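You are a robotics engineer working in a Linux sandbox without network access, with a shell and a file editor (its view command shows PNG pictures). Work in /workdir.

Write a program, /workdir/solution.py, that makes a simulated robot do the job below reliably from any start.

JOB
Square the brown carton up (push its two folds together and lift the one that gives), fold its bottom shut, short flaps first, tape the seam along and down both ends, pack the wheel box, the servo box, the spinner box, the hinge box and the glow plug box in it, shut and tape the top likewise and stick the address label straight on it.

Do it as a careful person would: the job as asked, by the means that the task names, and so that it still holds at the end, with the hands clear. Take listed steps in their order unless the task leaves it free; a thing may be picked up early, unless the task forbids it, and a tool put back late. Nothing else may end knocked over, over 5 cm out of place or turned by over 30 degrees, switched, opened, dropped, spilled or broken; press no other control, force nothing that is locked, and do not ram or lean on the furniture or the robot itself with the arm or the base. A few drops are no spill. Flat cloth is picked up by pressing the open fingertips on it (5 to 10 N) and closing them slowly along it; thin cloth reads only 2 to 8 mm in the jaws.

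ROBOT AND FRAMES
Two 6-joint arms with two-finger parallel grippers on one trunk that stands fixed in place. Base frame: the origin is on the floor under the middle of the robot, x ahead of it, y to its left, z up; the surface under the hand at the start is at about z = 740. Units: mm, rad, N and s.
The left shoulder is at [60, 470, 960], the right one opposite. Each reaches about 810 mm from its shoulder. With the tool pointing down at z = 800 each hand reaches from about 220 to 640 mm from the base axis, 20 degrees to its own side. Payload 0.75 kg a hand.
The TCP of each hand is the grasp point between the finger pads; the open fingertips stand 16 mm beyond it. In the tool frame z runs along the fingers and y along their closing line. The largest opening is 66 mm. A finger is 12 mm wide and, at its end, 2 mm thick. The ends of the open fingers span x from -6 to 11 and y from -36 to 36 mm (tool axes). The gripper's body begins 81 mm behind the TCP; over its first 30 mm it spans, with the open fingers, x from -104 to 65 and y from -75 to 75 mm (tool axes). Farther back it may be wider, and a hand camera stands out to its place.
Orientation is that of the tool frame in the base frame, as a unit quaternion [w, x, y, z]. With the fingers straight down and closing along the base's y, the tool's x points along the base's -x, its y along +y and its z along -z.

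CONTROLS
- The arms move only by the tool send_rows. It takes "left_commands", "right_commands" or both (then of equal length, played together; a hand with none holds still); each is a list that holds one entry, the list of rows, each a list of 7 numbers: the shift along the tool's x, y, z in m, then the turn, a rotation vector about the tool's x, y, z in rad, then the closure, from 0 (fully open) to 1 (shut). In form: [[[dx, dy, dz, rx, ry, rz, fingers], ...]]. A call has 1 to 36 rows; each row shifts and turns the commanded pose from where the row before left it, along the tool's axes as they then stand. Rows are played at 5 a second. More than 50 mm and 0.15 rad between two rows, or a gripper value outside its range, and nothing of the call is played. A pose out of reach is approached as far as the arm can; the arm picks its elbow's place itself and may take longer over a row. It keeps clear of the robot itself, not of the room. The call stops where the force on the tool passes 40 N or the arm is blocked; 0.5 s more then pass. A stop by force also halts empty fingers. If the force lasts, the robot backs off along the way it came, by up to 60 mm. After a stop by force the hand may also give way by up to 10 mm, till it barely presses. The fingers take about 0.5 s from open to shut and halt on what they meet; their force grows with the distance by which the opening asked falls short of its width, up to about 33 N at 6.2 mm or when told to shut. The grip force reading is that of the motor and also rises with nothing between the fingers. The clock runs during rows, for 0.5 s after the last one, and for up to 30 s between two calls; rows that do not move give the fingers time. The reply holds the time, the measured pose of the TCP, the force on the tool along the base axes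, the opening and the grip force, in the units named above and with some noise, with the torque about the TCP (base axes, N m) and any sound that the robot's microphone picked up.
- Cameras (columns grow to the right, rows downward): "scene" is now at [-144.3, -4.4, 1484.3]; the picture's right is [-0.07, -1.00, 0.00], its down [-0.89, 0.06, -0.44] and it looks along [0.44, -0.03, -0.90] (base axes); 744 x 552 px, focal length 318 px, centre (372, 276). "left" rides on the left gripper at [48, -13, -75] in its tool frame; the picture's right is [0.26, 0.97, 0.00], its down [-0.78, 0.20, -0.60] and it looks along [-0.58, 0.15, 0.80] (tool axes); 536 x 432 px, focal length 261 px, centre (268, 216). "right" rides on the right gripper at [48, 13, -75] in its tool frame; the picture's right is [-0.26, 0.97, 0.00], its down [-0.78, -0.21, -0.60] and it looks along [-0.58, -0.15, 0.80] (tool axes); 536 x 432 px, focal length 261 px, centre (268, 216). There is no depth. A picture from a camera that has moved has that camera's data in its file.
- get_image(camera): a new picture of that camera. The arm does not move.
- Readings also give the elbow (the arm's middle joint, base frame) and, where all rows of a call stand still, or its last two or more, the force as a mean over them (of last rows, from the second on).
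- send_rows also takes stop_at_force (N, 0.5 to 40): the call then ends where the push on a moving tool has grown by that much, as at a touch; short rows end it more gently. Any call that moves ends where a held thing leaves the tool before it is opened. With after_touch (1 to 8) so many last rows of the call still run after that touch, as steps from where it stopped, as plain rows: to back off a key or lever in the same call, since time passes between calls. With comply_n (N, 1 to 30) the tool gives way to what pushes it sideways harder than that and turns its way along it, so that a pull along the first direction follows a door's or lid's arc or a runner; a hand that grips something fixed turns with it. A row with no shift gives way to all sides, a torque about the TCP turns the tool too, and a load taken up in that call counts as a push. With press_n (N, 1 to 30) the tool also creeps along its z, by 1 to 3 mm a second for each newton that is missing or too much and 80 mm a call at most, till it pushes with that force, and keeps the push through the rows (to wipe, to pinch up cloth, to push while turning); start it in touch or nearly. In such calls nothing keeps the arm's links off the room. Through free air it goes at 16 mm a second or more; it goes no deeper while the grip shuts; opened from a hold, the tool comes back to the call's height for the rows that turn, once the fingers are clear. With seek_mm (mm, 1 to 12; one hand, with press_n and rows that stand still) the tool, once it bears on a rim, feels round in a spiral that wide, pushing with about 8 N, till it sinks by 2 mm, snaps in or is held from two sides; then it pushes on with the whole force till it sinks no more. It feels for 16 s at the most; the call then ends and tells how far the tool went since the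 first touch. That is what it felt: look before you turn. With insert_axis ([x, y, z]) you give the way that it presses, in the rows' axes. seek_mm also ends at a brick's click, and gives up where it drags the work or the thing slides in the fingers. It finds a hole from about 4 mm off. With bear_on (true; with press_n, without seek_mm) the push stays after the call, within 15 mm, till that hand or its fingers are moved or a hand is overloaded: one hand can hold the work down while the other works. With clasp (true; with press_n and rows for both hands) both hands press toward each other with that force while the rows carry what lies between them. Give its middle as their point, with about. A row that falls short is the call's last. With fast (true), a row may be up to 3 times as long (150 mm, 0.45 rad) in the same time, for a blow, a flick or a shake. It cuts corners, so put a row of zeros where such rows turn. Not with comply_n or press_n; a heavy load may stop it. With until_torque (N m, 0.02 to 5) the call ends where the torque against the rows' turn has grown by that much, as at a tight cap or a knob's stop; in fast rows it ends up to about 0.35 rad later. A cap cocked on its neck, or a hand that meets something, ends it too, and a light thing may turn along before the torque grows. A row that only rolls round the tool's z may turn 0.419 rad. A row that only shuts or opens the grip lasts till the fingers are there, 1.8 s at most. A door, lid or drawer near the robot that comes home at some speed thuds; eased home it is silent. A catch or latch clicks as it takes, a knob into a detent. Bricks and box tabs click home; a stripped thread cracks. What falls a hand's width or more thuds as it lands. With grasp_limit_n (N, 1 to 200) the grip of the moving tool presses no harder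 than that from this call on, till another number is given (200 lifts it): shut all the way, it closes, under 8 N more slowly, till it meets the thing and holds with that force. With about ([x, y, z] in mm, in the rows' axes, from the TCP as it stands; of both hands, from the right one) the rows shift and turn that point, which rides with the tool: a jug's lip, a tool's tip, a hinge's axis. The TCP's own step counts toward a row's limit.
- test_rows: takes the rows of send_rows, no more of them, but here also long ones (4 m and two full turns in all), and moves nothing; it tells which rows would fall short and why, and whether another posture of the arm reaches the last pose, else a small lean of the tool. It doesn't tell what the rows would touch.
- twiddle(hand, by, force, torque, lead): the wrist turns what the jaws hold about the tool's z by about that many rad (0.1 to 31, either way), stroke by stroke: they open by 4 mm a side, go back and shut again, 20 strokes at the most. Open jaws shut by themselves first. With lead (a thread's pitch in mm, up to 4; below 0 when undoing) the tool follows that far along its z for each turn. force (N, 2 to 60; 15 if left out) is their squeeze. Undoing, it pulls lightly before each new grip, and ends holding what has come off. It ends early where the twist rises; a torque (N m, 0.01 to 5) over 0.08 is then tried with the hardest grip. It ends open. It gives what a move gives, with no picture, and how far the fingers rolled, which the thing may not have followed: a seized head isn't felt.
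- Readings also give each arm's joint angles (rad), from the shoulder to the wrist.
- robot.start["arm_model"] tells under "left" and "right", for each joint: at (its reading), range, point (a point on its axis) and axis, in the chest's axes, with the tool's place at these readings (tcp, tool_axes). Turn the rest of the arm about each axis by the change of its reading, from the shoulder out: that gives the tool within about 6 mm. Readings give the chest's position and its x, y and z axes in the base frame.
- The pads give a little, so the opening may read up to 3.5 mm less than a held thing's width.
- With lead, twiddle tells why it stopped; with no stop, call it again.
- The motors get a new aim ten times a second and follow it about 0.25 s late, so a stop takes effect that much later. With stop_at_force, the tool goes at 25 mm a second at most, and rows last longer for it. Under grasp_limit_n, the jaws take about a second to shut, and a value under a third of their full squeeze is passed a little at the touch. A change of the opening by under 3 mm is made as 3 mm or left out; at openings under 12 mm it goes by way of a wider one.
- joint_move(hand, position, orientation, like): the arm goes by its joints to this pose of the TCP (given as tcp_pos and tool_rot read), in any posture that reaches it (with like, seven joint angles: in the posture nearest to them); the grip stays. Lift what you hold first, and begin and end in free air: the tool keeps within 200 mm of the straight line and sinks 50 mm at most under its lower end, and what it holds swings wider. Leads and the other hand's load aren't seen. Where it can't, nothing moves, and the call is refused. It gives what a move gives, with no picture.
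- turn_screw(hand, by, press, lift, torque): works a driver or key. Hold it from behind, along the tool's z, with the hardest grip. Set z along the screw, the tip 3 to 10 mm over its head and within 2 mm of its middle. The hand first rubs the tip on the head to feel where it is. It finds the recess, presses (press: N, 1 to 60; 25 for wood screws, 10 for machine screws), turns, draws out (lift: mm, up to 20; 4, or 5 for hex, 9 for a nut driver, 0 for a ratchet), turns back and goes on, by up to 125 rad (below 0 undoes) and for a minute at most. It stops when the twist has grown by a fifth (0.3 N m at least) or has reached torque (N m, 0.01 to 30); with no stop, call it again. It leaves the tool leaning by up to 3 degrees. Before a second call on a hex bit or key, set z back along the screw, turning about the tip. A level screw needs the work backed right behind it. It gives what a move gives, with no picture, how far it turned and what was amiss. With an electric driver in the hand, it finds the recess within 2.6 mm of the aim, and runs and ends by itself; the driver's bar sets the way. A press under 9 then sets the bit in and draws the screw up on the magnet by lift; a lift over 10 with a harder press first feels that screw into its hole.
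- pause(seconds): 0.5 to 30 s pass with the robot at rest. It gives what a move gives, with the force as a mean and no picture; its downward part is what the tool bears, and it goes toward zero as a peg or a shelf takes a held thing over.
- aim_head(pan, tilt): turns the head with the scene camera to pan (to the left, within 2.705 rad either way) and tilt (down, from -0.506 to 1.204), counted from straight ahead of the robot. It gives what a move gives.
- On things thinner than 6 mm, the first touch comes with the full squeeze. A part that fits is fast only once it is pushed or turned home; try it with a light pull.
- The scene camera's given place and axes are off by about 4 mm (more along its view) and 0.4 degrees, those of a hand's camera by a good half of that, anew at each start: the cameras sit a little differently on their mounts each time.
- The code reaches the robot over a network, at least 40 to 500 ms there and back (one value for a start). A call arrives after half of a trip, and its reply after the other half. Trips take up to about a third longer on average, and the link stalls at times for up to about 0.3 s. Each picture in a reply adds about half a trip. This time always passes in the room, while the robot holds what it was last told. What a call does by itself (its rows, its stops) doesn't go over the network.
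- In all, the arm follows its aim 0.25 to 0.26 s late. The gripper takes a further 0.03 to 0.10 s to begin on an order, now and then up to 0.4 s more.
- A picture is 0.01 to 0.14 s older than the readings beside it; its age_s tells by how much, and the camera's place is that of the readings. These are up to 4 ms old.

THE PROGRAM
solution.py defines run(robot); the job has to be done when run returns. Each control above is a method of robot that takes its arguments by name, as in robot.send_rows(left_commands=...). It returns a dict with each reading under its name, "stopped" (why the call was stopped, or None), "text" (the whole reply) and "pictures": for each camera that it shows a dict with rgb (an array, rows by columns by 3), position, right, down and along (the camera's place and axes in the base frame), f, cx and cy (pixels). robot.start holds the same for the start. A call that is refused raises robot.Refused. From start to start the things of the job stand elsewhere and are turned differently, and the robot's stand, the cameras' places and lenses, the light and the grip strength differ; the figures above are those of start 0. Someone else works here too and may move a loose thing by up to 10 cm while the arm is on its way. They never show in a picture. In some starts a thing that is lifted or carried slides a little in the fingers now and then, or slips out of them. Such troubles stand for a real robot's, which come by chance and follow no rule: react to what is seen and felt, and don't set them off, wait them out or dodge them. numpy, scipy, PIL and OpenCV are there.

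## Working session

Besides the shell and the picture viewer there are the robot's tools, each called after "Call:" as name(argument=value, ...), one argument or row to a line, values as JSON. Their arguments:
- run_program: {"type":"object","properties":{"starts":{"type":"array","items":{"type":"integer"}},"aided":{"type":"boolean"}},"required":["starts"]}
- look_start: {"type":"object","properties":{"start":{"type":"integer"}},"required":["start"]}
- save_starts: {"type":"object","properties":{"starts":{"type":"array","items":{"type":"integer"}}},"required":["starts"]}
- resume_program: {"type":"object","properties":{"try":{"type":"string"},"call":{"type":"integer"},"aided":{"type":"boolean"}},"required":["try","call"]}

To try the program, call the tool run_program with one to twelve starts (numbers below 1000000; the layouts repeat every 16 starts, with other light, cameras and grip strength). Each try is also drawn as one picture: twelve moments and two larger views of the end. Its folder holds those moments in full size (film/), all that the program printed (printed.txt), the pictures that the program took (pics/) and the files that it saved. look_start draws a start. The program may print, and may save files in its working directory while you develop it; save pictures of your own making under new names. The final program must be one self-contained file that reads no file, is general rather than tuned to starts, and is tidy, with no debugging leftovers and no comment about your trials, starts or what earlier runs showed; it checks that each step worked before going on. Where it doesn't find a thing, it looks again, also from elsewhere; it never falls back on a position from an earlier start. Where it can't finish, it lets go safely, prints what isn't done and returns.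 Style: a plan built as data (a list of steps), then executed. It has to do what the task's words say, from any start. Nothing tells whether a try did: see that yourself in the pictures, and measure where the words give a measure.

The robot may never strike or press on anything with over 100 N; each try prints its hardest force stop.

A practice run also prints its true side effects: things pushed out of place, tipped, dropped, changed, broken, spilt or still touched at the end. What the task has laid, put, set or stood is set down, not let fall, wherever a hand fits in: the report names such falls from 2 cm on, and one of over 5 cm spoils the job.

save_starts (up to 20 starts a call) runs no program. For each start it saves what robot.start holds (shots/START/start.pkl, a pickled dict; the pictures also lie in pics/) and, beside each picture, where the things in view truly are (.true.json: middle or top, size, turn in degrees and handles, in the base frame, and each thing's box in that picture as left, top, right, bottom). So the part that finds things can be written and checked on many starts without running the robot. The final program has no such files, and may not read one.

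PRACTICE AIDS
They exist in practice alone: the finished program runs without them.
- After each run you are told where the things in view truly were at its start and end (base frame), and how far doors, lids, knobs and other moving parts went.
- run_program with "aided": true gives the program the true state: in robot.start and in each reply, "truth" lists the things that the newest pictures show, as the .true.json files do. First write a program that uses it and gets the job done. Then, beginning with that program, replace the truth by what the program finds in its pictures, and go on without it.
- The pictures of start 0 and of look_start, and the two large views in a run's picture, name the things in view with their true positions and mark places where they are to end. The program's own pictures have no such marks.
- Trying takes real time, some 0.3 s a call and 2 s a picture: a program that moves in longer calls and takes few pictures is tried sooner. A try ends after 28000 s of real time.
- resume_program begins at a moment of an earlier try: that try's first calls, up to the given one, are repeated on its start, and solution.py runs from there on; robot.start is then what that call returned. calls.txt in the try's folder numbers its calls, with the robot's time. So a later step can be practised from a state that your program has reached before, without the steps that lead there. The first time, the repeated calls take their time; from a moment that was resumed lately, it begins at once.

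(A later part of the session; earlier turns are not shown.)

```bash
cd /workdir && wc -l src/* && cat src/50_carton.py
```

```text
   646 src/10_core.py
   378 src/20_sight.py
   142 src/30_finders.py
   197 src/40_cell.py
   343 src/50_carton.py
   219 src/60_tape.py
   223 src/70_boxes.py
   116 src/80_label.py
    72 src/90_plan.py
  2336 total
# ---------------------------------------------------------------- squaring the carton up

TIP = vec(2.5, 0, 17)  # the middle of the shut fingertips in the tool frame
PUSH = 30  # the force reading in N at which the folds are pressed together hard enough

# The angle at the left fold, how far the tips press in (inf: by the whole push), the share of the sideways shift, speed.
OPENING = [(2, -8, 0, 40), (2, -8, 0, 40), (2, np.inf, 0, 25), (2, np.inf, 0, 25), (17, np.inf, 0, 40),
           (17, np.inf, 0, 40), (25, 9, 0, 80), (35, 5, 0, 80), (45, 3, 0, 80), (60, 2, 0.4, 80), (75, 2, 0.9, 80),
           (90, 2, 1, 80)]
# Card springs back, so it is then bent on past square by raising the left fold about the bottom right one.
OVERBENDING = [0, 10, 20, 30, 40, 46]


def opening_keys(carton):
    start = deg(carton.corner)
    return OPENING if start < 8 else [(start, -8, 0, 40), (start, 6, 0, 30)] + [k for k in OPENING if k[0] > start + 5]


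@motion(BOTH, 0, shared=choices(offset=(0, -18, 18, -34, 34)), facing=(1, -1), skew=(0, -15, 15))
def push_on_the_folds(cell, arm, offset, skew, facing, level=0, deepest=12):
    """The shut hands feel for the bench beside the folds, push the folds together, raise the right one and bend the
    carton on. The level corrects a hand's height; deepest is how far the tips press in."""
    carton = cell.carton
    frame = carton.base @ pose((0, (WIDTH * np.cos(carton.corner) - LENGTH) / 2, 0))
    shift = np.clip(apply(frame, LENGTH / 2 * Y)[1] - max(-85, cell.mat[1, 3] - 70), -50, 110)

    def tip(left, right):
        y, z, tilt = left if arm is cell.left else right
        along = rot_z(rad(skew)) @ vec(0, arm.sign * np.sin(rad(tilt)), -np.cos(rad(tilt)))
        return frame @ tool_at(vec(offset, y, z + level), tool_axes(along, x=facing * heading(rad(skew))),
                               TIP + 2 * arm.sign * facing * Y)

    def opened(angle, press, share):
        press = min(press, deepest)
        fold = vec(-share * shift - WIDTH * np.cos(rad(angle)), CARD + WIDTH * np.sin(rad(angle)))
        push = press * unit(vec(LENGTH - share * shift, CARD) - fold) + (0, 2 * (angle < 20))
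        return tip((LENGTH - share * shift - press, np.interp(angle, (17, 30, 45), (3.2, 6, 11)),
                    np.interp(angle, (60, 90), (31, 43))), (*(fold + push), np.interp(angle, (45, 90), (40, 55))))

    def bent(angle, out=0, up=0):
        return tip((LENGTH * np.cos(rad(angle)) + 1.5 + out - shift, LENGTH * np.sin(rad(angle)) + 17.5 + up,
                    np.interp(angle, (0, 20), (45, 60))), (-1.5 - out - shift, WIDTH + 4.5 + 0.6 * up, 60))

    side, rise = -WIDTH * np.cos(carton.corner) - 12, WIDTH * np.sin(carton.corner)
    heights = ([(60, 60), (-10, -7), (12, 34), (9, 18)] if carton.corner < rad(8) else
               [(z, z + rise) for z in (60, 7, 7, 7)])
    run = [tip((LENGTH + 12, left, 31), (side, right, 40)) for left, right in heights]
    run += [opened(*key[:3]) for key in opening_keys(carton)]
    run += [bent(angle) for angle in OVERBENDING + OVERBENDING[-2:0:-1]]
    return run + [bent(2, 3, -4), bent(0, 20, 6), bent(0, 50, 46)]


def square_up(cell):
    """The carton gives only if it is pushed firmly and at the height of its creases, to a millimetre or two."""
    def revise(arm, **changes):
        option = {**ways[arm].option, **changes}
        ways[arm] = ways[arm]._replace(option=option, run=push_on_the_folds.make(cell, arm, **option))

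    def play(first, last, dwell=0):
        cell.move(legs(ways, first, last), speeds[first:last], dwell=dwell)
        return last

    if cell.attempt:
        make_room(cell)
    (left, right), ways = cell.arms, cell.approach(push_on_the_folds)
    speeds = [60] * 4 + [key[3] for key in opening_keys(cell.carton)] + [50, 50, 50, 70, 70, 70]
    done = play(1, 2, dwell=2)
    if cell.carton.corner < rad(8):
        for arm in cell.arms:
            corner = apply(arm.at, TIP + 2 * arm.sign * ways[arm].option['facing'] * Y)
            log('   touch', corner[2] - BENCH)
            revise(arm, level=np.clip(corner[2] - BENCH - 2.2, -10, 8))
        done = play(done, 4, dwell=1)
        revise(right, level=ways[right].option['level'] + right.goal[2, 3] - right.at[2, 3] - 1)
        deepest, missing = 0, 12
        while missing > 3 and deepest < 20:
            deepest += missing / 3
            for arm in cell.arms:
                revise(arm, deepest=deepest)
            done = play(done, 7, dwell=1) - 1
            missing = PUSH + 3 * bool(cell.attempt) - max(norm(left.force), norm(right.force))
        done = play(done, 13)
        log('   excess', gap(left.at, right.at)[0] - gap(left.goal, right.goal)[0])
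        if gap(left.at, right.at)[0] > gap(left.goal, right.goal)[0] + 26:
            raise Mishap('the carton does not give')
    play(done, len(speeds))
    middle = np.mean([apply(way.run[-2], TIP) for way in ways.values()], 0)
    middle -= ways[left].option['offset'] * cell.carton.base[:3, 0]
    cell.carton = Carton('lying', (*middle[:2], cell.carton.plan[2]), rad(86))
    cell.wait(16)
    cell.move(legs(ways, len(speeds)), speed=85)


def is_squared(cell):
    return cell.see_carton(*(cell.carton.but(corner=corner) for corner in (1.1, 0.7, 0.35, FLAT))).corner > rad(78)


@motion('right', 0, facing=(1, -1), tilt=(0, -12), turn=(0, 90))
def nudge_of_the_flat_carton(cell, _, offset, travel, facing, tilt, turn):
    axes = tool_axes(np.tan(rad(tilt)) * Y - Z, x=facing * heading(rad(turn)))
    edge = -(LENGTH + WIDTH) / 2 - 2 - 7 * bool(turn)
    return [cell.carton.base @ tool_at(vec(offset, edge + y, z), axes, TIP)
            for y, z in ((-12, 70), (-12, 4), (travel, 4), (travel - 10, 70))]


def nudged(carton, offset, travel):
    """The flat carton after a push on its right edge, some way from the middle."""
    share = travel / (offset ** 2 + 120 ** 2)
    return carton.but(plan=plan_of(carton.base @ pose(120 ** 2 * share * Y, rot_z(offset * share))))


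def needed_nudge(cell):
    """The push that gives both hands room at the flat carton's folds, or None if they have it."""
    def cost(nudge):
        supposed = cell.supposing(boxes={}, carton=nudged(cell.carton, **nudge))
        return supposed.weigh(push_on_the_folds)[0] + nudge['travel'] / 15 + 40 * max(0, -supposed.carton.plan[2] - 0.05)

    if cell.carton.corner > FLAT or cost({'offset': 0, 'travel': 0}) < 22:
        return None
    return min((nudge for _, nudge in choices(offset=(-90, -45, 0), travel=(40, 70, 100))), key=cost)


def nudge_carton(cell, nudge):
    ways = cell.approach(nudge_of_the_flat_carton, **nudge)
    cell.move(legs(ways, 1, 2), speed=80)
    cell.settle(cell.right)
    cell.move(legs(ways, 2), speed=[50, 120])
    cell.carton = nudged(cell.carton, **nudge)
    cell.park()
    cell.see_carton()


# ---------------------------------------------------------------- moving the carton

@motion('right', 44, tilt=(15, 25, 35), lag=(10, 17), swerve=(20, 10, 30), facing=(1, -1))
def lift_by_the_flap(cell, _, tilt, lag, swerve, facing):
    """The hand pinches the upper flap at the lying carton's mouth and tips it up about its far lower edge."""
    carton, place = cell.carton, cell.taping_place
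    side = WIDTH / 2 * heading(carton.corner)
    edge, pinch = side + vec(0, CARD, -126), -side + vec(10, -CARD / 2, 110)
    first, last = apply(carton.frame, edge), apply(carton.but(stance='bottom up', plan=place).frame, edge)
    last -= 24 * heading(place[2] - rad(105))  # the flap bends and slides in the fingers, and lets the carton run ahead
    room = cell.mat[0, 3] + LEAFLET_FOOT - first[0]

    def raised(angle, lift):
        share = ramp(angle, np.interp(room, (20, 70), (8, 28)), 85)
        yaw = rot_z(carton.plan[2] + share * (place[2] - PI / 2 - carton.plan[2]))
        held = tool_at(first + share * (last - first) + lift * Z, yaw @ rot_y(rad(angle)) @ LYING, edge)
        hand = yaw @ rot_y(rad(np.clip(angle, tilt, 90 - lag)))
        return pose(apply(held, pinch), hand @ tool_axes(heading(rad(swerve)), y=facing * Z))

    grasp, end = raised(0, 0), raised(90, 0)
    return ([shifted(grasp, -50 * grasp[:3, 2]), grasp] + [raised(angle, 10) for angle in range(15, 91, 15)]
            + [end, shifted(end, -45 * end[:3, 2])])


def stand_up(cell):
    if cell.carton.stance != 'lying':
        return shift_carton(cell, cell.taping_place)
    arm, ways = cell.right, cell.approach(lift_by_the_flap)
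    cell.move(legs(ways, 1, 2), speed=80)
    cell.pinch('flap', {arm: 7.5}, 6.5)
    cell.move(legs(ways, 2, -1), speed=[150] * 6 + [50])
    cell.carton = cell.carton.but(stance='bottom up', plan=cell.taping_place, flaps=(0, 0, 0, 0))
    cell.grip({arm: 36})
    cell.move(legs(ways, -1))


def stands_at(cell, place):
    return norm(cell.carton.plan[:2] - place[:2]) < 22 and abs(wrap(cell.carton.plan[2] - place[2])) < rad(9)


def is_stood_up(cell):
    fallen = cell.carton.but(stance='lying', plan=cell.carton.plan - (0, 0, PI / 2))
    return cell.see_carton(*[fallen] * (cell.carton.stance != 'lying')).stance != 'lying' and stands_at(cell, cell.taping_place)


@motion(BOTH, 40, facing=(1, -1), lean=(0, 15, -15, 30, -30))
def carry_by_the_flaps(cell, arm, place, facing, lean):
    """Both hands pinch the upright short flaps and slide the carton to a place."""
    def pinch(frame, up=0):
        axes = rot_z(cell.carton.corner - PI / 2) @ tool_axes(-Z - np.tan(rad(lean)) * Y, y=facing * X)
        return frame @ pose((-arm.sign * (LENGTH + CARD) / 2, 0, 108 + up), axes)

    first, last = cell.carton.frame, cell.carton.but(plan=place).frame
    return ([pinch(first, 55), pinch(first)] + [pinch(blend(first, last, k / 4), 4) for k in range(5)]
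            + [pinch(last), pinch(last, 55)])


def shift_carton(cell, place):
    ways = cell.approach(carry_by_the_flaps, place=place)
    cell.move(legs(ways, 1, 2), speed=100)
    cell.pinch('flaps', dict.fromkeys(cell.arms, 7.5), 6.5)
    cell.move(legs(ways, 2, -1), speed=80)
    cell.carton = cell.carton.but(plan=place)
    cell.grip(dict.fromkeys(cell.arms, 30))
    cell.move(legs(ways, -1))


def bring_to_taping(cell):
    shift_carton(cell, cell.taping_place)


def is_at_taping(cell):
    cell.see_carton()
    return stands_at(cell, cell.taping_place)


# The share of the way, the roll, the height of the grip, the hands' tilt, how far they press, the speed.
TURNING = [(0, 0, 152, 33, -45, 0), (0, 0, 108, 33, -8, 100), (0, 0, 108, 33, 10, 30), (0, 0, 108, 33, 10, 30),
           (0.1, 0, 170, 25, 10, 100), (0.2, 20, 200, 20, 10, 100), (0.3, 50, 205, 12, 10, 120),
           (0.4, 90, 205, 0, 10, 120), (0.5, 130, 205, -12, 10, 120), (0.7, 160, 200, -22, 10, 120),
           (0.9, 180, 160, -28, 10, 120), (1, 180, 108, -33, 10, 100), (1, 180, 80, -33, 10, 40),
           (1, 180, 80, -33, -12, 30)]
DIAGONAL = np.arctan2(WIDTH / 2 + CARD, LENGTH / 2 + CARD)


@motion(BOTH, FULL_OPENING, shared=choices(direction=(1, -1)), steeper=(0, 6, 12))
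def roll_over(cell, arm, direction, steeper):
    """Open fingers take two opposite corners between them, and roll the carton over about that diagonal."""
    first, last = cell.carton.plan - (0, 0, DIAGONAL), cell.packing_place + (0, 0, DIAGONAL)
    out, run = -arm.sign * X, []
    for share, roll, height, tilt, press, _ in TURNING:
        frame = on_bench(*(first + share * (last - first))) @ pose(height * Z, rot_x(direction * rad(roll)))
        axes = tool_axes(-Z * np.tan(rad(tilt + steeper * (share == 0))) - out, x=Z)
        run.append(frame @ tool_at((107.4 - press) * out - arm.sign * 12.4 * Y, axes,
                                   TIP + np.interp(tilt, (-10, 10), (-8.5, 8.5)) * X))
    return run + [shifted(run[-1], -70 * run[-1][:3, 2])]


def turn_over(cell):
    if cell.carton.stance == 'upright':
        return shift_carton(cell, cell.packing_place)
    cell.move(legs(cell.approach(roll_over), 1), speed=[key[5] for key in TURNING[1:]] + [80])
    cell.carton = Carton('upright', cell.packing_place, PI - cell.carton.corner)


def is_upright(cell):
    unturned = Carton('bottom up', cell.taping_place, flaps=[PI / 2] * 4)
    return cell.see_carton(unturned).stance == 'upright' and stands_at(cell, cell.packing_place)


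# ---------------------------------------------------------------- the flaps

SHORT, LONG = [1, 3], [0, 2]

# The flap's angle, the fingertip's distance from its crease and from its middle, the hand's outward tilt and width.
SHORT_FOLD = [(0, 60, 8, 15, 30), (20, 60, 8, 15, 30), (40, 60, 8, 16, 30), (60, 60, 10, 20, 30), (75, 58, 14, 22, 30),
              (90, 56, 18, 22, 22), (110, 55, 25, 17, 14), (130, 55, 25, 13, 14), (145, 55, 25, 8, 14),
              (160, 55, 25, 3, 14), (172, 55, 25, 0, 14)]


def on_flap(out, angle, radius, off=0):
    """A point off a flap's outer face in the carton's frame, given the side it is on and its fold in degrees."""
    hinge = out * (LENGTH / 2, WIDTH / 2, 0) + (SHORT_HINGE if out[0] else LONG_HINGE) * Z
    c, s = np.cos(rad(angle)), np.sin(rad(angle))
    return hinge + radius * (c * Z - s * out) + (CARD + off) * (c * out + s * Z)


def leading_edge(tilt, angle, facing):
    """The edge of the fingertips that meets a flap which is folded by an angle, with the hand tilted outward."""
    return TIP + 8.5 * facing * np.interp(tilt + angle, (80, 100), (1, -1)) * X


def with_flaps(carton, which, angle):
    flaps = carton.flaps.copy()
    flaps[which] = rad(angle)
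    return carton.but(flaps=flaps)


@motion(BOTH, 30, side=(1, -1), lean=(22, 29))
def short_fold(cell, arm, deepest, side, lean):
    """The fingers go astride a short flap and push it with the outer one's pad, for on their slippery ends the open
    carton would shear away. They take it so far down that it springs back no higher than level."""
    out, start = -arm.sign * X, max(0, deg(cell.carton.flaps[SHORT].min()))

    def pad(angle, radius, aside, tilt, width, off=0):
        axes = tool_axes(np.tan(rad(lean)) * side * Y - Z - np.tan(rad(tilt)) * out, x=-side * Y)
        point = on_flap(out, np.clip(angle, start, deepest), radius, off) + aside * side * Y
        return cell.carton.frame @ tool_at(point, axes, TIP + (8.5, width / 2 * np.sign(axes[:, 1] @ out), 0))

    folding = [pad(*key) for key in SHORT_FOLD]
    astride = pad(*SHORT_FOLD[0], off=11)
    return [shifted(astride, 45 * Z), astride] + folding + folding[-2:4:-1] + [shifted(folding[5], 70 * Z)]


def fold_short_flaps(cell, deepest, hold):
    ways, count = cell.approach(short_fold, deepest=deepest), 2 + len(SHORT_FOLD)
    widths = [short_fold.width] + [key[4] for key in SHORT_FOLD]
    cell.move(legs(ways, 1, count), speed=[90] + [55] * 9 + [40] * 2, widths=dict.fromkeys(ways, widths))
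    cell.wait(hold)
    cell.carton = with_flaps(cell.carton, SHORT, 92)
    cell.move(legs(ways, count), speed=90)


def short_flaps_are_in(cell, *_):
    missed = (with_flaps(cell.carton, which, 5) for which in (SHORT[:1], SHORT[1:], SHORT))
    return cell.see_carton(*missed).flaps[SHORT].min() > rad(55)


@motion(BOTH, 0, facing=(1, -1), tilt=(3, 10, 18), lean=(0, -10, -20))
def long_fold(cell, arm, facing, tilt, lean):
    out = arm.sign * Y
    start = min(deg(cell.carton.flaps[0 if arm is cell.right else 2]), 30)
    keys = [(start, 100, 30), (start, 62, 20)]
    keys += [(start + share * (60 - start), 60 - 8 * share, 0) for share in (0, 0.25, 0.5, 0.75, 1)]
    keys += [(80, 48, 0), (106, 50, 0), (45, 55, 15), (20, 100, 25)]
    tilt, lean = (40 - tilt, lean) if arm is cell.right else (22 - tilt / 2, 45 + lean)
    axes = tool_axes(-Z - np.tan(rad(tilt)) * out - np.tan(rad(lean)) * X, x=-facing * out)
    return [cell.carton.frame @ tool_at(on_flap(out, *key), axes, leading_edge(tilt, key[0], facing)) for key in keys]


def fold_long_flaps(cell):
    ways = cell.approach(long_fold)
    cell.move(legs(ways, 1, -2), speed=[100, 60] + [50] * 4 + [40] * 2)
    cell.wait(15)
    cell.carton = with_flaps(cell.carton, LONG, 52)
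    cell.move(legs(ways, -2), speed=[80, 120])


def long_flaps_are_in(cell):
    return cell.see_carton().flaps[LONG].min() > rad(40)


@motion(BOTH, 0, lean=(28, 22, 34, 40))
def push_outward(cell, arm, lean):
    out = -arm.sign * Y
    keys = [(0, 115, 22), (0, 58, 22), (0, 58, 4), (20, 58, 3), (40, 58, 2), (60, 58, 0), (80, 58, 0), (95, 58, 0),
            (95, 58, 0), (95, 58, 0), (70, 58, 0), (45, 62, 10), (15, 125, 10)]
    return [cell.carton.frame @ tool_at(
        on_flap(out, -angle, radius, -CARD - off),
        tool_axes(arm.sign * np.tan(rad(lean)) * X - Z - np.interp(angle, (60, 120), (0.16, 0)) * out, x=arm.sign * X),
        TIP) for angle, radius, off in keys]


def spread_long_flaps(cell):
    """Bends the long flaps outward, to make room for a hand in the carton."""
    cell.move(legs(cell.approach(push_outward), 1), speed=[80] * 6 + [40] * 3 + [100] * 3)
    cell.carton = with_flaps(cell.carton, LONG, -50)


def long_flaps_are_out(cell):
    return cell.see_carton(with_flaps(cell.carton, LONG, -10)).flaps[LONG].max() < rad(-36)
```

```bash
cd /workdir && cat src/10_core.py
```

```text
from collections import namedtuple
from copy import copy
from itertools import product

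import cv2
import numpy as np
from scipy.optimize import least_squares
from scipy.spatial import cKDTree
from scipy.spatial.transform import Rotation

# Lengths are in mm, angles in rad unless a name or call says degrees. A pose is a 4x4 matrix.

PI = np.pi
X, Y, Z = np.eye(3)
rad, deg = np.radians, np.degrees
norm = np.linalg.norm

BENCH = 740.0


class Trouble(Exception):
    """A step cannot be carried out or has not worked."""


class Mishap(Trouble):
    """The same, with the hands among the things, so that they have to go back the way they came."""


class Slip(Trouble):
    """What a hand held has left its fingers, and may now lie where the hand came from."""


# ---------------------------------------------------------------- geometry

def vec(*values):
    return np.array(values, float)


def unit(v):
    return np.asarray(v, float) / norm(v)


def wrap(angle, period=2 * PI):
    return (angle + period / 2) % period - period / 2


def rot(turn):
    return cv2.Rodrigues(np.asarray(turn, float))[0]


def rot_x(a):
    c, s = np.cos(a), np.sin(a)
    return np.array([[1, 0, 0], [0, c, -s], [0, s, c]])


def rot_y(a):
    c, s = np.cos(a), np.sin(a)
    return np.array([[c, 0, s], [0, 1, 0], [-s, 0, c]])


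def rot_z(a):
    c, s = np.cos(a), np.sin(a)
    return np.array([[c, -s, 0], [s, c, 0], [0, 0, 1]])


def turn_of(matrix):
    return Rotation.from_matrix(matrix[:3, :3]).as_rotvec()


def pose(place=(0, 0, 0), axes=np.eye(3)):
    result = np.eye(4)
    result[:3, :3], result[:3, 3] = axes, place
    return result


def inverse(p):
    return pose(-p[:3, :3].T @ p[:3, 3], p[:3, :3].T)


def apply(p, points):
    return np.asarray(points, float) @ p[:3, :3].T + p[:3, 3]


def shifted(p, by):
    return pose(p[:3, 3] + by, p[:3, :3])


def turned(p, turn, about):
    return pose(about, rot(turn)) @ pose(-np.asarray(about, float)) @ p


def blend(a, b, share):
    return pose(a[:3, 3] + share * (b[:3, 3] - a[:3, 3]), a[:3, :3] @ rot(share * turn_of(inverse(a) @ b)))


def gap(a, b):
    """Distance and angle between two poses."""
    return norm(a[:3, 3] - b[:3, 3]), norm(turn_of(inverse(a) @ b))


def between(keys, parts=4):
    """Rows of numbers in even steps from each key row to the next."""
    keys = np.array(keys, float)
    return [keys[0]] + [a + (b - a) * (k + 1) / parts for a, b in zip(keys, keys[1:]) for k in range(parts)]


def heading(angle):
    return vec(np.cos(angle), np.sin(angle), 0)


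def yaw_of(v):
    return np.arctan2(v[1], v[0])


def tool_axes(along, x=None, y=None):
    """Tool axes with the fingers along a direction, and its x or its y as near as can be to a given one."""
    z = unit(along)
    x = unit(np.cross(y, z)) if x is None else unit(x - z * (x @ z))
    return np.column_stack([x, np.cross(z, x), z])


def tool_at(point, axes, tip=(0, 0, 0)):
    """The tool pose that puts a point of the tool (given in its own frame) at a point in the room."""
    return pose(point - axes @ np.asarray(tip, float), axes)


def spins(angles, axis):
    """Rotation matrices about one base axis, for an array of angles."""
    i, j = (axis + 1) % 3, (axis + 2) % 3
    m = np.zeros(angles.shape + (3, 3))
    m[..., axis, axis], m[..., i, i], m[..., j, j] = 1, np.cos(angles), np.cos(angles)
    m[..., j, i], m[..., i, j] = np.sin(angles), -np.sin(angles)
    return m


def box_distance(frame, half, points):
    """Signed distance of points from a box."""
    beyond = np.abs(apply(inverse(frame), points)) - half
    return norm(np.maximum(beyond, 0), axis=-1) + np.minimum(beyond.max(-1), 0)


def block(low, high, frame=np.eye(4)):
    """A box as its frame and half sizes, from two opposite corners in some frame."""
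    return frame @ pose((vec(*high) + low) / 2), (vec(*high) - low) / 2


# ---------------------------------------------------------------- one arm

STAND = block((-420, -900, 0), (178, 900, 833))
UPPER_ARM, FOREARM, HAND = vec(59.55, 0, 300), 300.0, 199.75
JOINT_LOW = vec(-3.054, -1.815, 0.035, -3.054, -1.832, -3.054)
JOINT_HIGH = vec(3.054, 1.221, 3.106, 3.054, 2.199, 3.054)
FULL_OPENING = 66.0


def hand_balls(width):
    """Balls (x, y, z, radius in the tool frame) that cover a hand."""
    fingers = [(2, side * (width / 2 + out), z, radius) for side in (1, -1)
               for out, z, radius in ((1, 11, 9), (5, -8, 14), (10, -33, 20), (14, -61, 27))]
    rail = [(x, y, -96, 25) for x in (-12, 17) for y in (-57, -19, 19, 57)]
    cameras = [(-82, 0, -112, 40), (-45, 0, -120, 26), (48, 0, -85, 28)]
    return np.array(fingers + rail + cameras + [(0, 0, z, 42) for z in (-135, -170, -200)], float)


class Arm:
    """Kinematics, calibration and friction model of one arm. Joint vectors are as the motors read them."""

    def __init__(self, side, start):
        self.side = side
        self.sign = 1 if side == 'right' else -1
        self.shoulder = vec(*start['arm_model'][side]['point'][1]) + vec(*start['chest position']).round()
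        self.errors = np.zeros(18)  # joint zeros (6), base shift and turn (6), camera shift and turn (6)
        self.take(start)
        self.restart()
        self.closure = 0.0
        self.hold(None)

    def take(self, reply):
        w, x, y, z = reply[self.side + '_tool_rot']
        self.read_pose = pose(reply[self.side + '_tcp_pos'], Rotation.from_quat([x, y, z, w]).as_matrix())
        self.joints = np.delete(reply[self.side + '_joint angles'], 2)
        self.width, self.force = reply[self.side + '_width'], vec(*reply[self.side + '_ft_force'])

    def hold(self, name, grasp=np.eye(4), balls=(), way_back=()):
        """Notes what the hand carries: the tool's pose and covering balls (x, y, z, radius) in the thing's frame,
        and the poses by which it is put back, the last of them after the fingers have opened."""
        self.held, self.grasp, self.load, self.way_back = name, grasp, np.reshape(balls, (-1, 4)), list(way_back)
        self.girth = self.width

    def restart(self):
        """The commanded pose has become the measured one."""
        self.commanded = self.read_pose.copy()
        self.aim = self.joints.copy()
        self.lean = np.zeros(6)
        self.trim = np.zeros(6)

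    def chain(self, q):
        """Elbow, wrist and tool pose of the ideal arm."""
        s = self.sign
        upper = rot_z(s * q[0]) @ rot_y(q[1])
        fore = upper @ rot_y(q[2])
        elbow = self.shoulder + upper @ UPPER_ARM
        wrist = elbow + FOREARM * fore[:, 2]
        axes = fore @ rot_z(s * q[3]) @ rot_y(q[4]) @ rot_z(s * q[5])
        return elbow, wrist, pose(wrist + HAND * axes[:, 2], axes)

    def ideal(self, q):
        return self.chain(q)[2]

    def balls(self, q, width=None):
        """Centres and radii of balls that cover the arm and its load, for an array of joint vectors."""
        q, s = q + self.errors[:6], self.sign
        upper = spins(s * q[..., 0], 2) @ spins(q[..., 1], 1)
        fore = upper @ spins(q[..., 2], 1)
        axes = fore @ spins(s * q[..., 3], 2) @ spins(q[..., 4], 1) @ spins(s * q[..., 5], 2)
        above = self.shoulder + vec(0.5, 0.75, 1)[:, None] * (upper @ UPPER_ARM)[..., None, :]
        links = above[..., -1:, :] + np.linspace(60, FOREARM, 5)[:, None] * fore[..., None, :, 2]
        load = np.c_[apply(inverse(self.grasp), self.load[:, :3]), self.load[:, 3]]
        hand = np.vstack([hand_balls(self.width if width is None else width), load])
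        held = links[..., -1:, :] + (hand[:, :3] + HAND * Z) @ np.swapaxes(axes, -1, -2)
        centres = apply(self.base_error(self.errors), np.concatenate([above, links, held], -2))
        return centres, np.r_[[48] * 3, [40] * 5, hand[:, 3]]

    def base_error(self, errors):
        return shifted(turned(np.eye(4), errors[9:12], self.shoulder), errors[6:9])

    def true(self, q, errors=None):
        errors = self.errors if errors is None else errors
        return self.base_error(errors) @ self.ideal(q + errors[:6])

    @property
    def at(self):
        """Where the tool truly is."""
        return self.true(self.joints) @ inverse(self.ideal(self.joints)) @ self.read_pose

    @property
    def goal(self):
        """Where the tool is meant to be."""
        return self.true(self.aim)

    def outward(self, p):
        """The level direction from the shoulder to a pose."""
        return heading(yaw_of(p[:3, 3] - self.shoulder))

    def postures(self, target):
        """The joint vectors (wrist bent one way or the other) that put the tool at a true pose."""
        p, s = inverse(self.base_error(self.errors)) @ target, self.sign
        w = p[:3, 3] - HAND * p[:3, 2] - self.shoulder
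        upper = norm(UPPER_ARM)
        cosine = (w @ w - upper ** 2 - FOREARM ** 2) / (2 * upper * FOREARM)
        if abs(cosine) > 0.995:
            return []
        bend, kink = np.arccos(cosine), np.arctan2(UPPER_ARM[0], UPPER_ARM[2])
        slope = np.arctan2(np.hypot(w[0], w[1]), w[2])
        lift = slope - np.arctan2(FOREARM * np.sin(bend), upper + FOREARM * np.cos(bend)) - kink
        m = (rot_z(yaw_of(w)) @ rot_y(lift + bend + kink)).T @ p[:3, :3]
        return [vec(s * yaw_of(w), lift, bend + kink, s * np.arctan2(k * m[1, 2], k * m[0, 2]),
                    k * np.arccos(np.clip(m[2, 2], -1, 1)), s * np.arctan2(k * m[2, 1], -k * m[2, 0]))
                - self.errors[:6] for k in (1, -1)]

    @staticmethod
    def slack(q):
        return min((q - JOINT_LOW).min(), (JOINT_HIGH - q).min())

    def follow(self, poses, q=None):
        """The joints along a run of true poses, or None where the arm cannot follow it."""
        q, track = self.aim if q is None else q, []
        for p in poses:
            options = [q + wrap(option - q) for option in self.postures(p)]
            if not options:
                return None
            q = min(options, key=lambda option: np.abs(option - q).sum())
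            if self.slack(q) < 0.02:
                return None
            track.append(q)
        return track

    def ways(self, poses):
        """The joint tracks by which the arm can follow a run of true poses, each with how awkward it is."""
        if not poses or not all(self.postures(p) for p in poses):
            return []
        dense = poses[:1] + [blend(a, b, k / 3) for a, b in zip(poses, poses[1:]) for k in (1, 2, 3)]
        tracks = filter(None, (self.follow(dense, wrap(q)) for q in self.postures(poses[0])))
        return [(self.awkwardness(np.array(track)), np.array(track)) for track in tracks]

    def awkwardness(self, track):
        travel = np.abs(np.diff(track, axis=0, prepend=[self.aim])).sum()
        cramped, straight = 0.25 - self.slack(track), 0.35 - np.abs(track[:, 4]).min()
        stretched = 0.55 - track[:, 2].min()
        return 0.3 * travel + 30 * max(0, cramped) + 30 * max(0, straight) + 15 * max(0, stretched)

    def command_for(self, q):
        """Aims at these joints; returns the joints to command, given that each trails by its friction."""
        self.lean = np.clip(self.lean + (q - self.aim) / 0.0015, -1, 1)
        self.aim = q
        reach = norm((self.chain(q)[1] - self.shoulder)[:2])
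        rising = vec(-3, 2, 0, -3, -2, -4)
        falling = vec(2, 18 + 0.048 * reach, 15, 4, 4.5, 2)
        lag = (rising + falling + self.lean * (rising - falling)) / 2000
        return np.clip(q - lag - self.trim, JOINT_LOW + 0.004, JOINT_HIGH - 0.004)


# ---------------------------------------------------------------- both arms and the head

ROW_TIME, ROWS_PER_CALL = 0.2, 36
MARGIN = 25.0


def closure_for(width):
    return float(np.clip(1 - width / FULL_OPENING, 0, 1))


def choices(**values):
    """All combinations of some named values, each with a handicap that grows the later its values are listed."""
    combinations = product(*(enumerate(listed) for listed in values.values()))
    table = [(sum(rank for rank, _ in combination), dict(zip(values, (value for _, value in combination))))
             for combination in combinations]
    return sorted(table, key=lambda entry: entry[0])


# Something that one hand does, or two in step. make(cell, arm, **option) gives a hand's run of poses; two hands take
# the same of the shared options. On their way the hands keep clear of all that they are not meant to touch.
Motion = namedtuple('Motion', 'make sides width touched shared options')
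# One way for an arm to make a motion: the option taken, its run of poses, its joint track and what it costs.
Way = namedtuple('Way', 'option run track cost')
BOTH = 'left right'


def motion(sides, width, touched=('carton',), shared=choices(), **options):
    return lambda make: Motion(make, sides.split(), width, touched, shared, choices(**options))


def legs(ways, first, last=None):
    """Part of each arm's run."""
    return {arm: way.run[first:last] for arm, way in ways.items()}


class Body:
    """Moves the arms to true poses."""

    def __init__(self, robot):
        self.robot = robot
        self.left, self.right = Arm('left', robot.start), Arm('right', robot.start)
        self.arms = (self.left, self.right)
        self.heard = ''
        self.trail = []  # each arm's joints and closure, row by row, since the hands were last in free air

    def surroundings(self):
        return {'bench': block((-500, -1500, 0), (1300, 1500, BENCH - 20)), 'own stand': STAND,
                'own head': block((-320, -150, 1380), (-60, 150, 1600))}

    def obstacles(self, *touched):
        """Everything known that the hands have to keep clear of, as boxes by name."""
        return {name: box for name, box in self.surroundings().items() if name not in touched}

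    def other(self, arm):
        return self.left if arm is self.right else self.right

    def call(self, control, **arguments):
        try:
            reply = getattr(self.robot, control)(**arguments)
        except self.robot.Refused as refusal:
            raise Trouble(f'{control} was refused: {refusal}')
        self.heard = reply.get('heard') or ''
        if 'left_tcp_pos' in reply:
            for arm in self.arms:
                arm.take(reply)
        return reply

    def wait(self, seconds):
        self.call('pause', seconds=seconds)

    def go_by_joints(self, arm, q):
        target = arm.ideal(q)
        x, y, z, w = Rotation.from_matrix(target[:3, :3]).as_quat().tolist()
        reply = self.call('joint_move', hand=arm.side, position=target[:3, 3].tolist(), orientation=[w, x, y, z],
                          like=np.insert(q, 2, 0).tolist())
        arm.restart()
        self.trail = []
        if reply['stopped']:
            raise Trouble(f"the {arm.side} arm was stopped: {reply['stopped']}")
        arm.commanded = target

    def anchor(self, arm):
        """Makes the commanded pose known again, with the hand in free air."""
        self.go_by_joints(arm, arm.joints - vec(0, 0.015, 0.005, 0, 0, 0))

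    def play(self, tracks, widths=None):
        """Plays joint tracks, one entry a row."""
        count = max(len(track) for track in tracks.values())
        tracks = {arm: list(track) + [track[-1]] * (count - len(track)) for arm, track in tracks.items()}
        poses, closures, strides, before = {}, {}, [], {arm: (arm.aim, arm.closure) for arm in self.arms}
        for arm, track in tracks.items():
            strides.append(np.abs(np.diff(track, axis=0, prepend=[arm.aim])).max(1))
            poses[arm] = [arm.commanded] + [arm.ideal(arm.command_for(q)) for q in track]
            width = (widths or {}).get(arm)
            closures[arm] = ([arm.closure] * count if width is None else
                             [closure_for(w) for w in np.broadcast_to(width, count)])
        trail = [before] + [{**before, **{arm: (tracks[arm][i], closures[arm][i]) for arm in tracks}} for i in range(count)]
        rows = {arm: [] for arm in tracks}
        for i in range(count):
            steps = [gap(p[i], p[i + 1]) for p in poses.values()]
            parts = int(max(*(max(d / 49, a / 0.147) for d, a in steps), np.max(strides, 0)[i] / 0.28)) + 1
            for arm, p in poses.items():
                for k in range(parts):
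                    step = inverse(blend(p[i], p[i + 1], k / parts)) @ blend(p[i], p[i + 1], (k + 1) / parts)
                    rows[arm].append([*(step[:3, 3] / 1000).tolist(), *turn_of(step).tolist(), closures[arm][i]])
        for first in range(0, len(rows[arm]), ROWS_PER_CALL):
            commands = {arm.side + '_commands': [rows[arm][first:first + ROWS_PER_CALL]] for arm in tracks}
            reply = self.call('send_rows', **commands)
            for arm in tracks:
                arm.closure = commands[arm.side + '_commands'][0][-1][6]
            stop = reply['stopped'] or next((key for key in reply if 'out of reach' in key), None)
            if stop:
                for arm in tracks:
                    arm.restart()
                reached = np.argmin([sum(norm(row[arm][0] - arm.joints) for arm in tracks) for row in trail])
                self.trail += trail[:reached + 1]
                if 'left the tool' not in stop:
                    raise Mishap(f'a move was cut short: {stop}')
                (self.left if 'left hand' in stop else self.right).hold(None)
                raise Slip(f'a move was cut short: {stop}')
        self.trail += trail
        for arm in tracks:
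            arm.commanded = poses[arm][-1]

    def retrace(self):
        """Undoes what the hands, fingers and all, have done since they were last in free air."""
        trail = self.trail[::-1]
        for arm in self.arms:
            self.anchor(arm)
        if trail:
            self.play({arm: [row[arm][0] for row in trail] for arm in self.arms},
                      {arm: [FULL_OPENING * (1 - row[arm][1]) for row in trail] for arm in self.arms})
        for arm in self.arms:
            if arm.closure < 1:
                arm.hold(None)

    def withdraw(self):
        """Opens empty hands a little and draws them straight back; then takes both up, as far as there is room."""
        for arm in self.arms:
            self.anchor(arm)
        self.grip({arm: max(arm.width, 20) for arm in self.arms if not arm.held})
        for arm in self.arms:
            for length, height in product([0] if arm.held else (60, 30, 0), (400, 280, 200, 120)):
                back = shifted(arm.goal, -length * arm.goal[:3, 2])
                route = [back, shifted(back, max(0, BENCH + height - back[2, 3]) * Z)]
                track = arm.follow(route)
                if track and min(self.gaps(arm, np.array(track), None, self.obstacles('carton'), ()).values()) > -12:
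                    self.move({arm: route}, speed=100)
                    break

    def move(self, routes, speed=150, widths=None, dwell=0):
        """Follows routes of true poses in straight lines, the arms keeping step.
        The speed, and a hand's width, is one number or one for each pose of the route."""
        routes = {arm: [arm.goal] + (route if isinstance(route, list) else [route]) for arm, route in routes.items()}
        poses, done = {arm: [] for arm in routes}, []
        count = max(len(route) for route in routes.values()) - 1
        for i, pace in enumerate(np.broadcast_to(speed, count)):
            ends = {arm: (route[min(i, len(route) - 1)], route[min(i + 1, len(route) - 1)])
                    for arm, route in routes.items()}
            time = max(max(d / pace, a / 0.65) for d, a in (gap(*leg) for leg in ends.values()))
            shares = np.linspace(0, 1, max(1, int(np.ceil(time / ROW_TIME - 0.05))) + 1)[1:]
            done += list(i + shares)
            for arm, leg in ends.items():
                poses[arm] += [blend(*leg, share) for share in shares]
        tracks = {arm: arm.follow(poses[arm]) for arm in routes}
        for arm, track in tracks.items():
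            if track is None:
                raise Mishap(f'the {arm.side} arm cannot reach {routes[arm][-1][:3, 3].round()}')
        widths = {arm: np.interp(done + done[-1:] * dwell, 1 + np.arange(np.size(w)), np.ravel(w))
                  for arm, w in (widths or {}).items()}
        self.play({arm: track + [track[-1]] * dwell for arm, track in tracks.items()}, widths)

    def grip(self, widths, rows=4):
        self.play({arm: [arm.aim] * rows for arm in widths}, widths)

    def settle(self, *arms, within=1.2, tries=2):
        """Works off what is left between where the hands are and where they are meant to be."""
        for _ in range(tries):
            off = [arm for arm in arms if gap(arm.at, arm.goal)[0] > within]
            if not off:
                return
            for arm in off:
                miss = arm.joints - arm.aim
                moved = np.abs(miss) > 0.0012
                same_way = moved & (np.sign(-miss) == np.sign(arm.lean))
                arm.trim = np.clip(arm.trim + np.where(same_way, miss, 0), -0.06, 0.06)
                arm.lean = np.where(moved, np.sign(-miss), arm.lean)
            self.play({arm: [arm.aim] * 2 for arm in off})

    def gaps(self, arm, track, width, obstacles, others):
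        """How near an arm's track comes to each obstacle, and to the other arm on its track."""
        centres, radii = arm.balls(track, width)
        gaps = {name: (box_distance(*box, centres) - radii).min() for name, box in obstacles.items()}
        if len(others):
            far_centres, far_radii = self.other(arm).balls(np.array(others), width)
            spans = norm(centres[::3, :, None] - far_centres[::3, None], axis=-1) - radii[:, None] - far_radii
            gaps['other arm'] = spans.min()
        return gaps

    def best_way(self, arm, make, options, width, obstacles, others=()):
        """Of the runs that the options give, the one that suits the arm best and leaves it most room."""
        best = None
        for handicap, option in options:
            if best and handicap + 1 > best.cost:
                break
            run = make(self, arm, **option)
            for awkwardness, track in arm.ways(run):
                gaps = vec(*self.gaps(arm, track, width, obstacles, others).values())
                cost = handicap + awkwardness + 0.4 * np.maximum(0, 12 - gaps).sum()
                if gaps.min() > -12 and (best is None or cost < best.cost):
                    best = Way(option, run, track, cost)
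        return best

    def weigh(self, action, **details):
        """The least cost at which a motion can be made, and each arm's way in it."""
        arms, obstacles = [getattr(self, side) for side in action.sides], self.obstacles(*action.touched)
        least, best = np.inf, None
        for handicap, common in action.shared:
            if handicap + 2 > least:
                break
            ways, others = {}, [self.other(arms[0]).aim] if len(arms) == 1 and 'other arm' not in action.touched else ()
            for arm in arms:
                options = [(rank, {**option, **common, **details}) for rank, option in action.options]
                way = self.best_way(arm, action.make, options, action.width, obstacles, others)
                if not way:
                    break
                ways[arm], others = way, way.track
            cost = handicap + sum(way.cost for way in ways.values())
            if len(ways) == len(arms) and cost < least:
                least, best = cost, ways
        return least, best

    def choose(self, action, **details):
        ways = self.weigh(action, **details)[1]
        if not ways:
            raise Trouble(f'no way is found for the {action.make.__name__.replace("_", " ")}')
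        return ways

    def supposing(self, **changes):
        """A copy to plan with, in which some things are otherwise."""
        supposed = copy(self)
        vars(supposed).update(changes)
        return supposed

    def visit(self, targets, widths=None):
        """Swings each hand that can get there to the best of some poses. Returns the arms that went."""
        ways = {arm: self.best_way(arm, lambda *_, target: [target], choices(target=poses), None, self.obstacles())
                for arm, poses in targets.items()}
        ways = {arm: way for arm, way in ways.items() if way}
        if ways:
            self.trail = []
            self.swing(ways, widths)
        return list(ways)

    def pinch(self, name, widths, tolerance):
        """Shuts hands on a thing, of which each is to find a known width between its fingers."""
        self.grip(dict.fromkeys(widths, 0))
        if any(abs(arm.width - width) > tolerance for arm, width in widths.items()):
            raise Mishap(f'the fingers have missed the {name}')

    def make_sure_of(self, arm):
        """Checks, in free air, that a hand still has what it took."""
        name = arm.held
        if arm.width < arm.girth - 6:
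            arm.hold(None)
            raise Trouble(f'the {name} has slipped out of the fingers')

    def put_back(self, arm):
        """Sets down what a hand holds where it was taken from."""
        route, ways = arm.way_back, arm.ways(arm.way_back)
        if not ways:
            raise Trouble(f'no way is found to put the {arm.held} back')
        cost, track = min(ways, key=lambda way: way[0])
        self.trail = []
        self.swing({arm: Way(None, route, track, cost)})
        self.move({arm: route[1:-1]}, speed=np.linspace(160, 90, len(route) - 2), dwell=1)
        self.grip({arm: arm.girth + 18})
        arm.hold(None)
        self.move({arm: route[-1]})

    def detour(self, arm, end, others):
        """A short, smooth curve of joint vectors to the end that keeps clear of everything known."""
        boxes = [*self.obstacles().values(), block((-500, -1500, 0), (1300, 1500, BENCH + 55))]
        far_centres, far_radii = self.other(arm).balls(np.array(others))
        far = cKDTree(far_centres.reshape(-1, 3))

        def clearance(q):
            centres, radii = arm.balls(q)
            spans, which = far.query(centres, distance_upper_bound=150)
            gaps = [spans - np.take(far_radii, which, mode='wrap')] + [box_distance(*box, centres) for box in boxes]
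            return np.stack([(each - radii).min(-1) for each in gaps], -1)

        s = np.linspace(0, 1, 33)[:, None]
        straight = arm.aim + s * (end - arm.aim)
        bumps = np.hstack([3 * s * (1 - s) ** 2, 3 * s ** 2 * (1 - s)])
        first, last = clearance(straight[[0, -1]])
        rise = min(150, 0.5 * norm(arm.balls(end)[0] - arm.balls(arm.aim)[0], axis=1).mean())
        wanted = np.minimum(MARGIN, np.minimum(first + rise * s, last + rise * (1 - s)))

        def judge(bends):
            curves = straight + bumps @ bends
            short = np.maximum(0, wanted - clearance(curves)).max(-1)
            beyond = np.maximum(0, np.maximum(JOINT_LOW + 0.02 - curves, curves - JOINT_HIGH + 0.02))
            length = norm(np.diff(curves, axis=1) * (2, 2, 1.5, 1, 1, 1), axis=2).sum(1)
            return length + 0.04 * short.sum(1) + 0.1 * short.max(1) + 50 * beyond.sum((1, 2)), short.max(1)

        dice = np.random.default_rng(0)
        best = np.zeros((2, 6))
        for spread in (0.3, 0.7, 1.2):
            if judge(best[None])[1][0] < 6:
                return straight + bumps @ best
            middle, scatter = np.tile(vec(0, -0.3, -0.1, 0, 0, 0), (2, 1)), np.full((2, 6), spread)
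            for _ in range(8):
                bends = np.concatenate([[best], middle + scatter * dice.normal(size=(31, 2, 6))])
                elite = bends[np.argsort(judge(bends)[0])[:6]]
                best, middle, scatter = elite[0], elite.mean(0), 0.5 * scatter + 0.5 * elite.std(0)
        if judge(best[None])[1][0] > MARGIN - 6:
            raise Trouble(f'the {arm.side} arm finds no free way to {arm.true(end)[:3, 3].round()}')
        return straight + bumps @ best

    def swing(self, ways, widths=None, speed=240, turning=0.7):
        """Goes through free air to where each arm's way begins. Empty hands open to their widths meanwhile."""
        tracks, widths = {}, {arm: width for arm, width in (widths or {}).items() if not arm.held}
        for arm, way in ways.items():
            other = self.other(arm)
            others = tracks.get(other, [other.aim, ways[other].track[0] if other in ways else other.aim])
            curve = self.detour(arm, way.track[0], others)
            poses = [arm.ideal(q) for q in curve]
            steps = np.array([gap(a, b) for a, b in zip(poses, poses[1:])]) / (speed, turning)
            times = np.maximum(steps.max(1), np.abs(np.diff(curve, axis=0)).max(1) / (1.7 * turning))
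            clock = np.r_[0, np.cumsum(times + 1e-6)]
            ticks = np.linspace(0, clock[-1], int(np.ceil(clock[-1] / ROW_TIME)) + 1)
            tracks[arm] = np.column_stack([np.interp(ticks, clock, joint) for joint in curve.T])
        for arm, track in tracks.items():
            straight = np.flatnonzero(np.abs(track[:, 4]) < 0.25)
            if len(straight) and track[:, 4].min() < 0 < track[:, 4].max():
                # Rows cannot lead a wrist through its straight position, so the robot's joint move does that stretch.
                self.play({arm: track[:straight[0] + 1]}, widths)
                self.go_by_joints(arm, track[straight[-1]])
                tracks[arm] = track[straight[-1]:]
        self.play({arm: track[min(1, len(track) - 1):] for arm, track in tracks.items()}, widths)
        for arm in ways:
            if np.abs(arm.joints - arm.aim).max() > 0.3:
                self.go_by_joints(arm, arm.aim)
```

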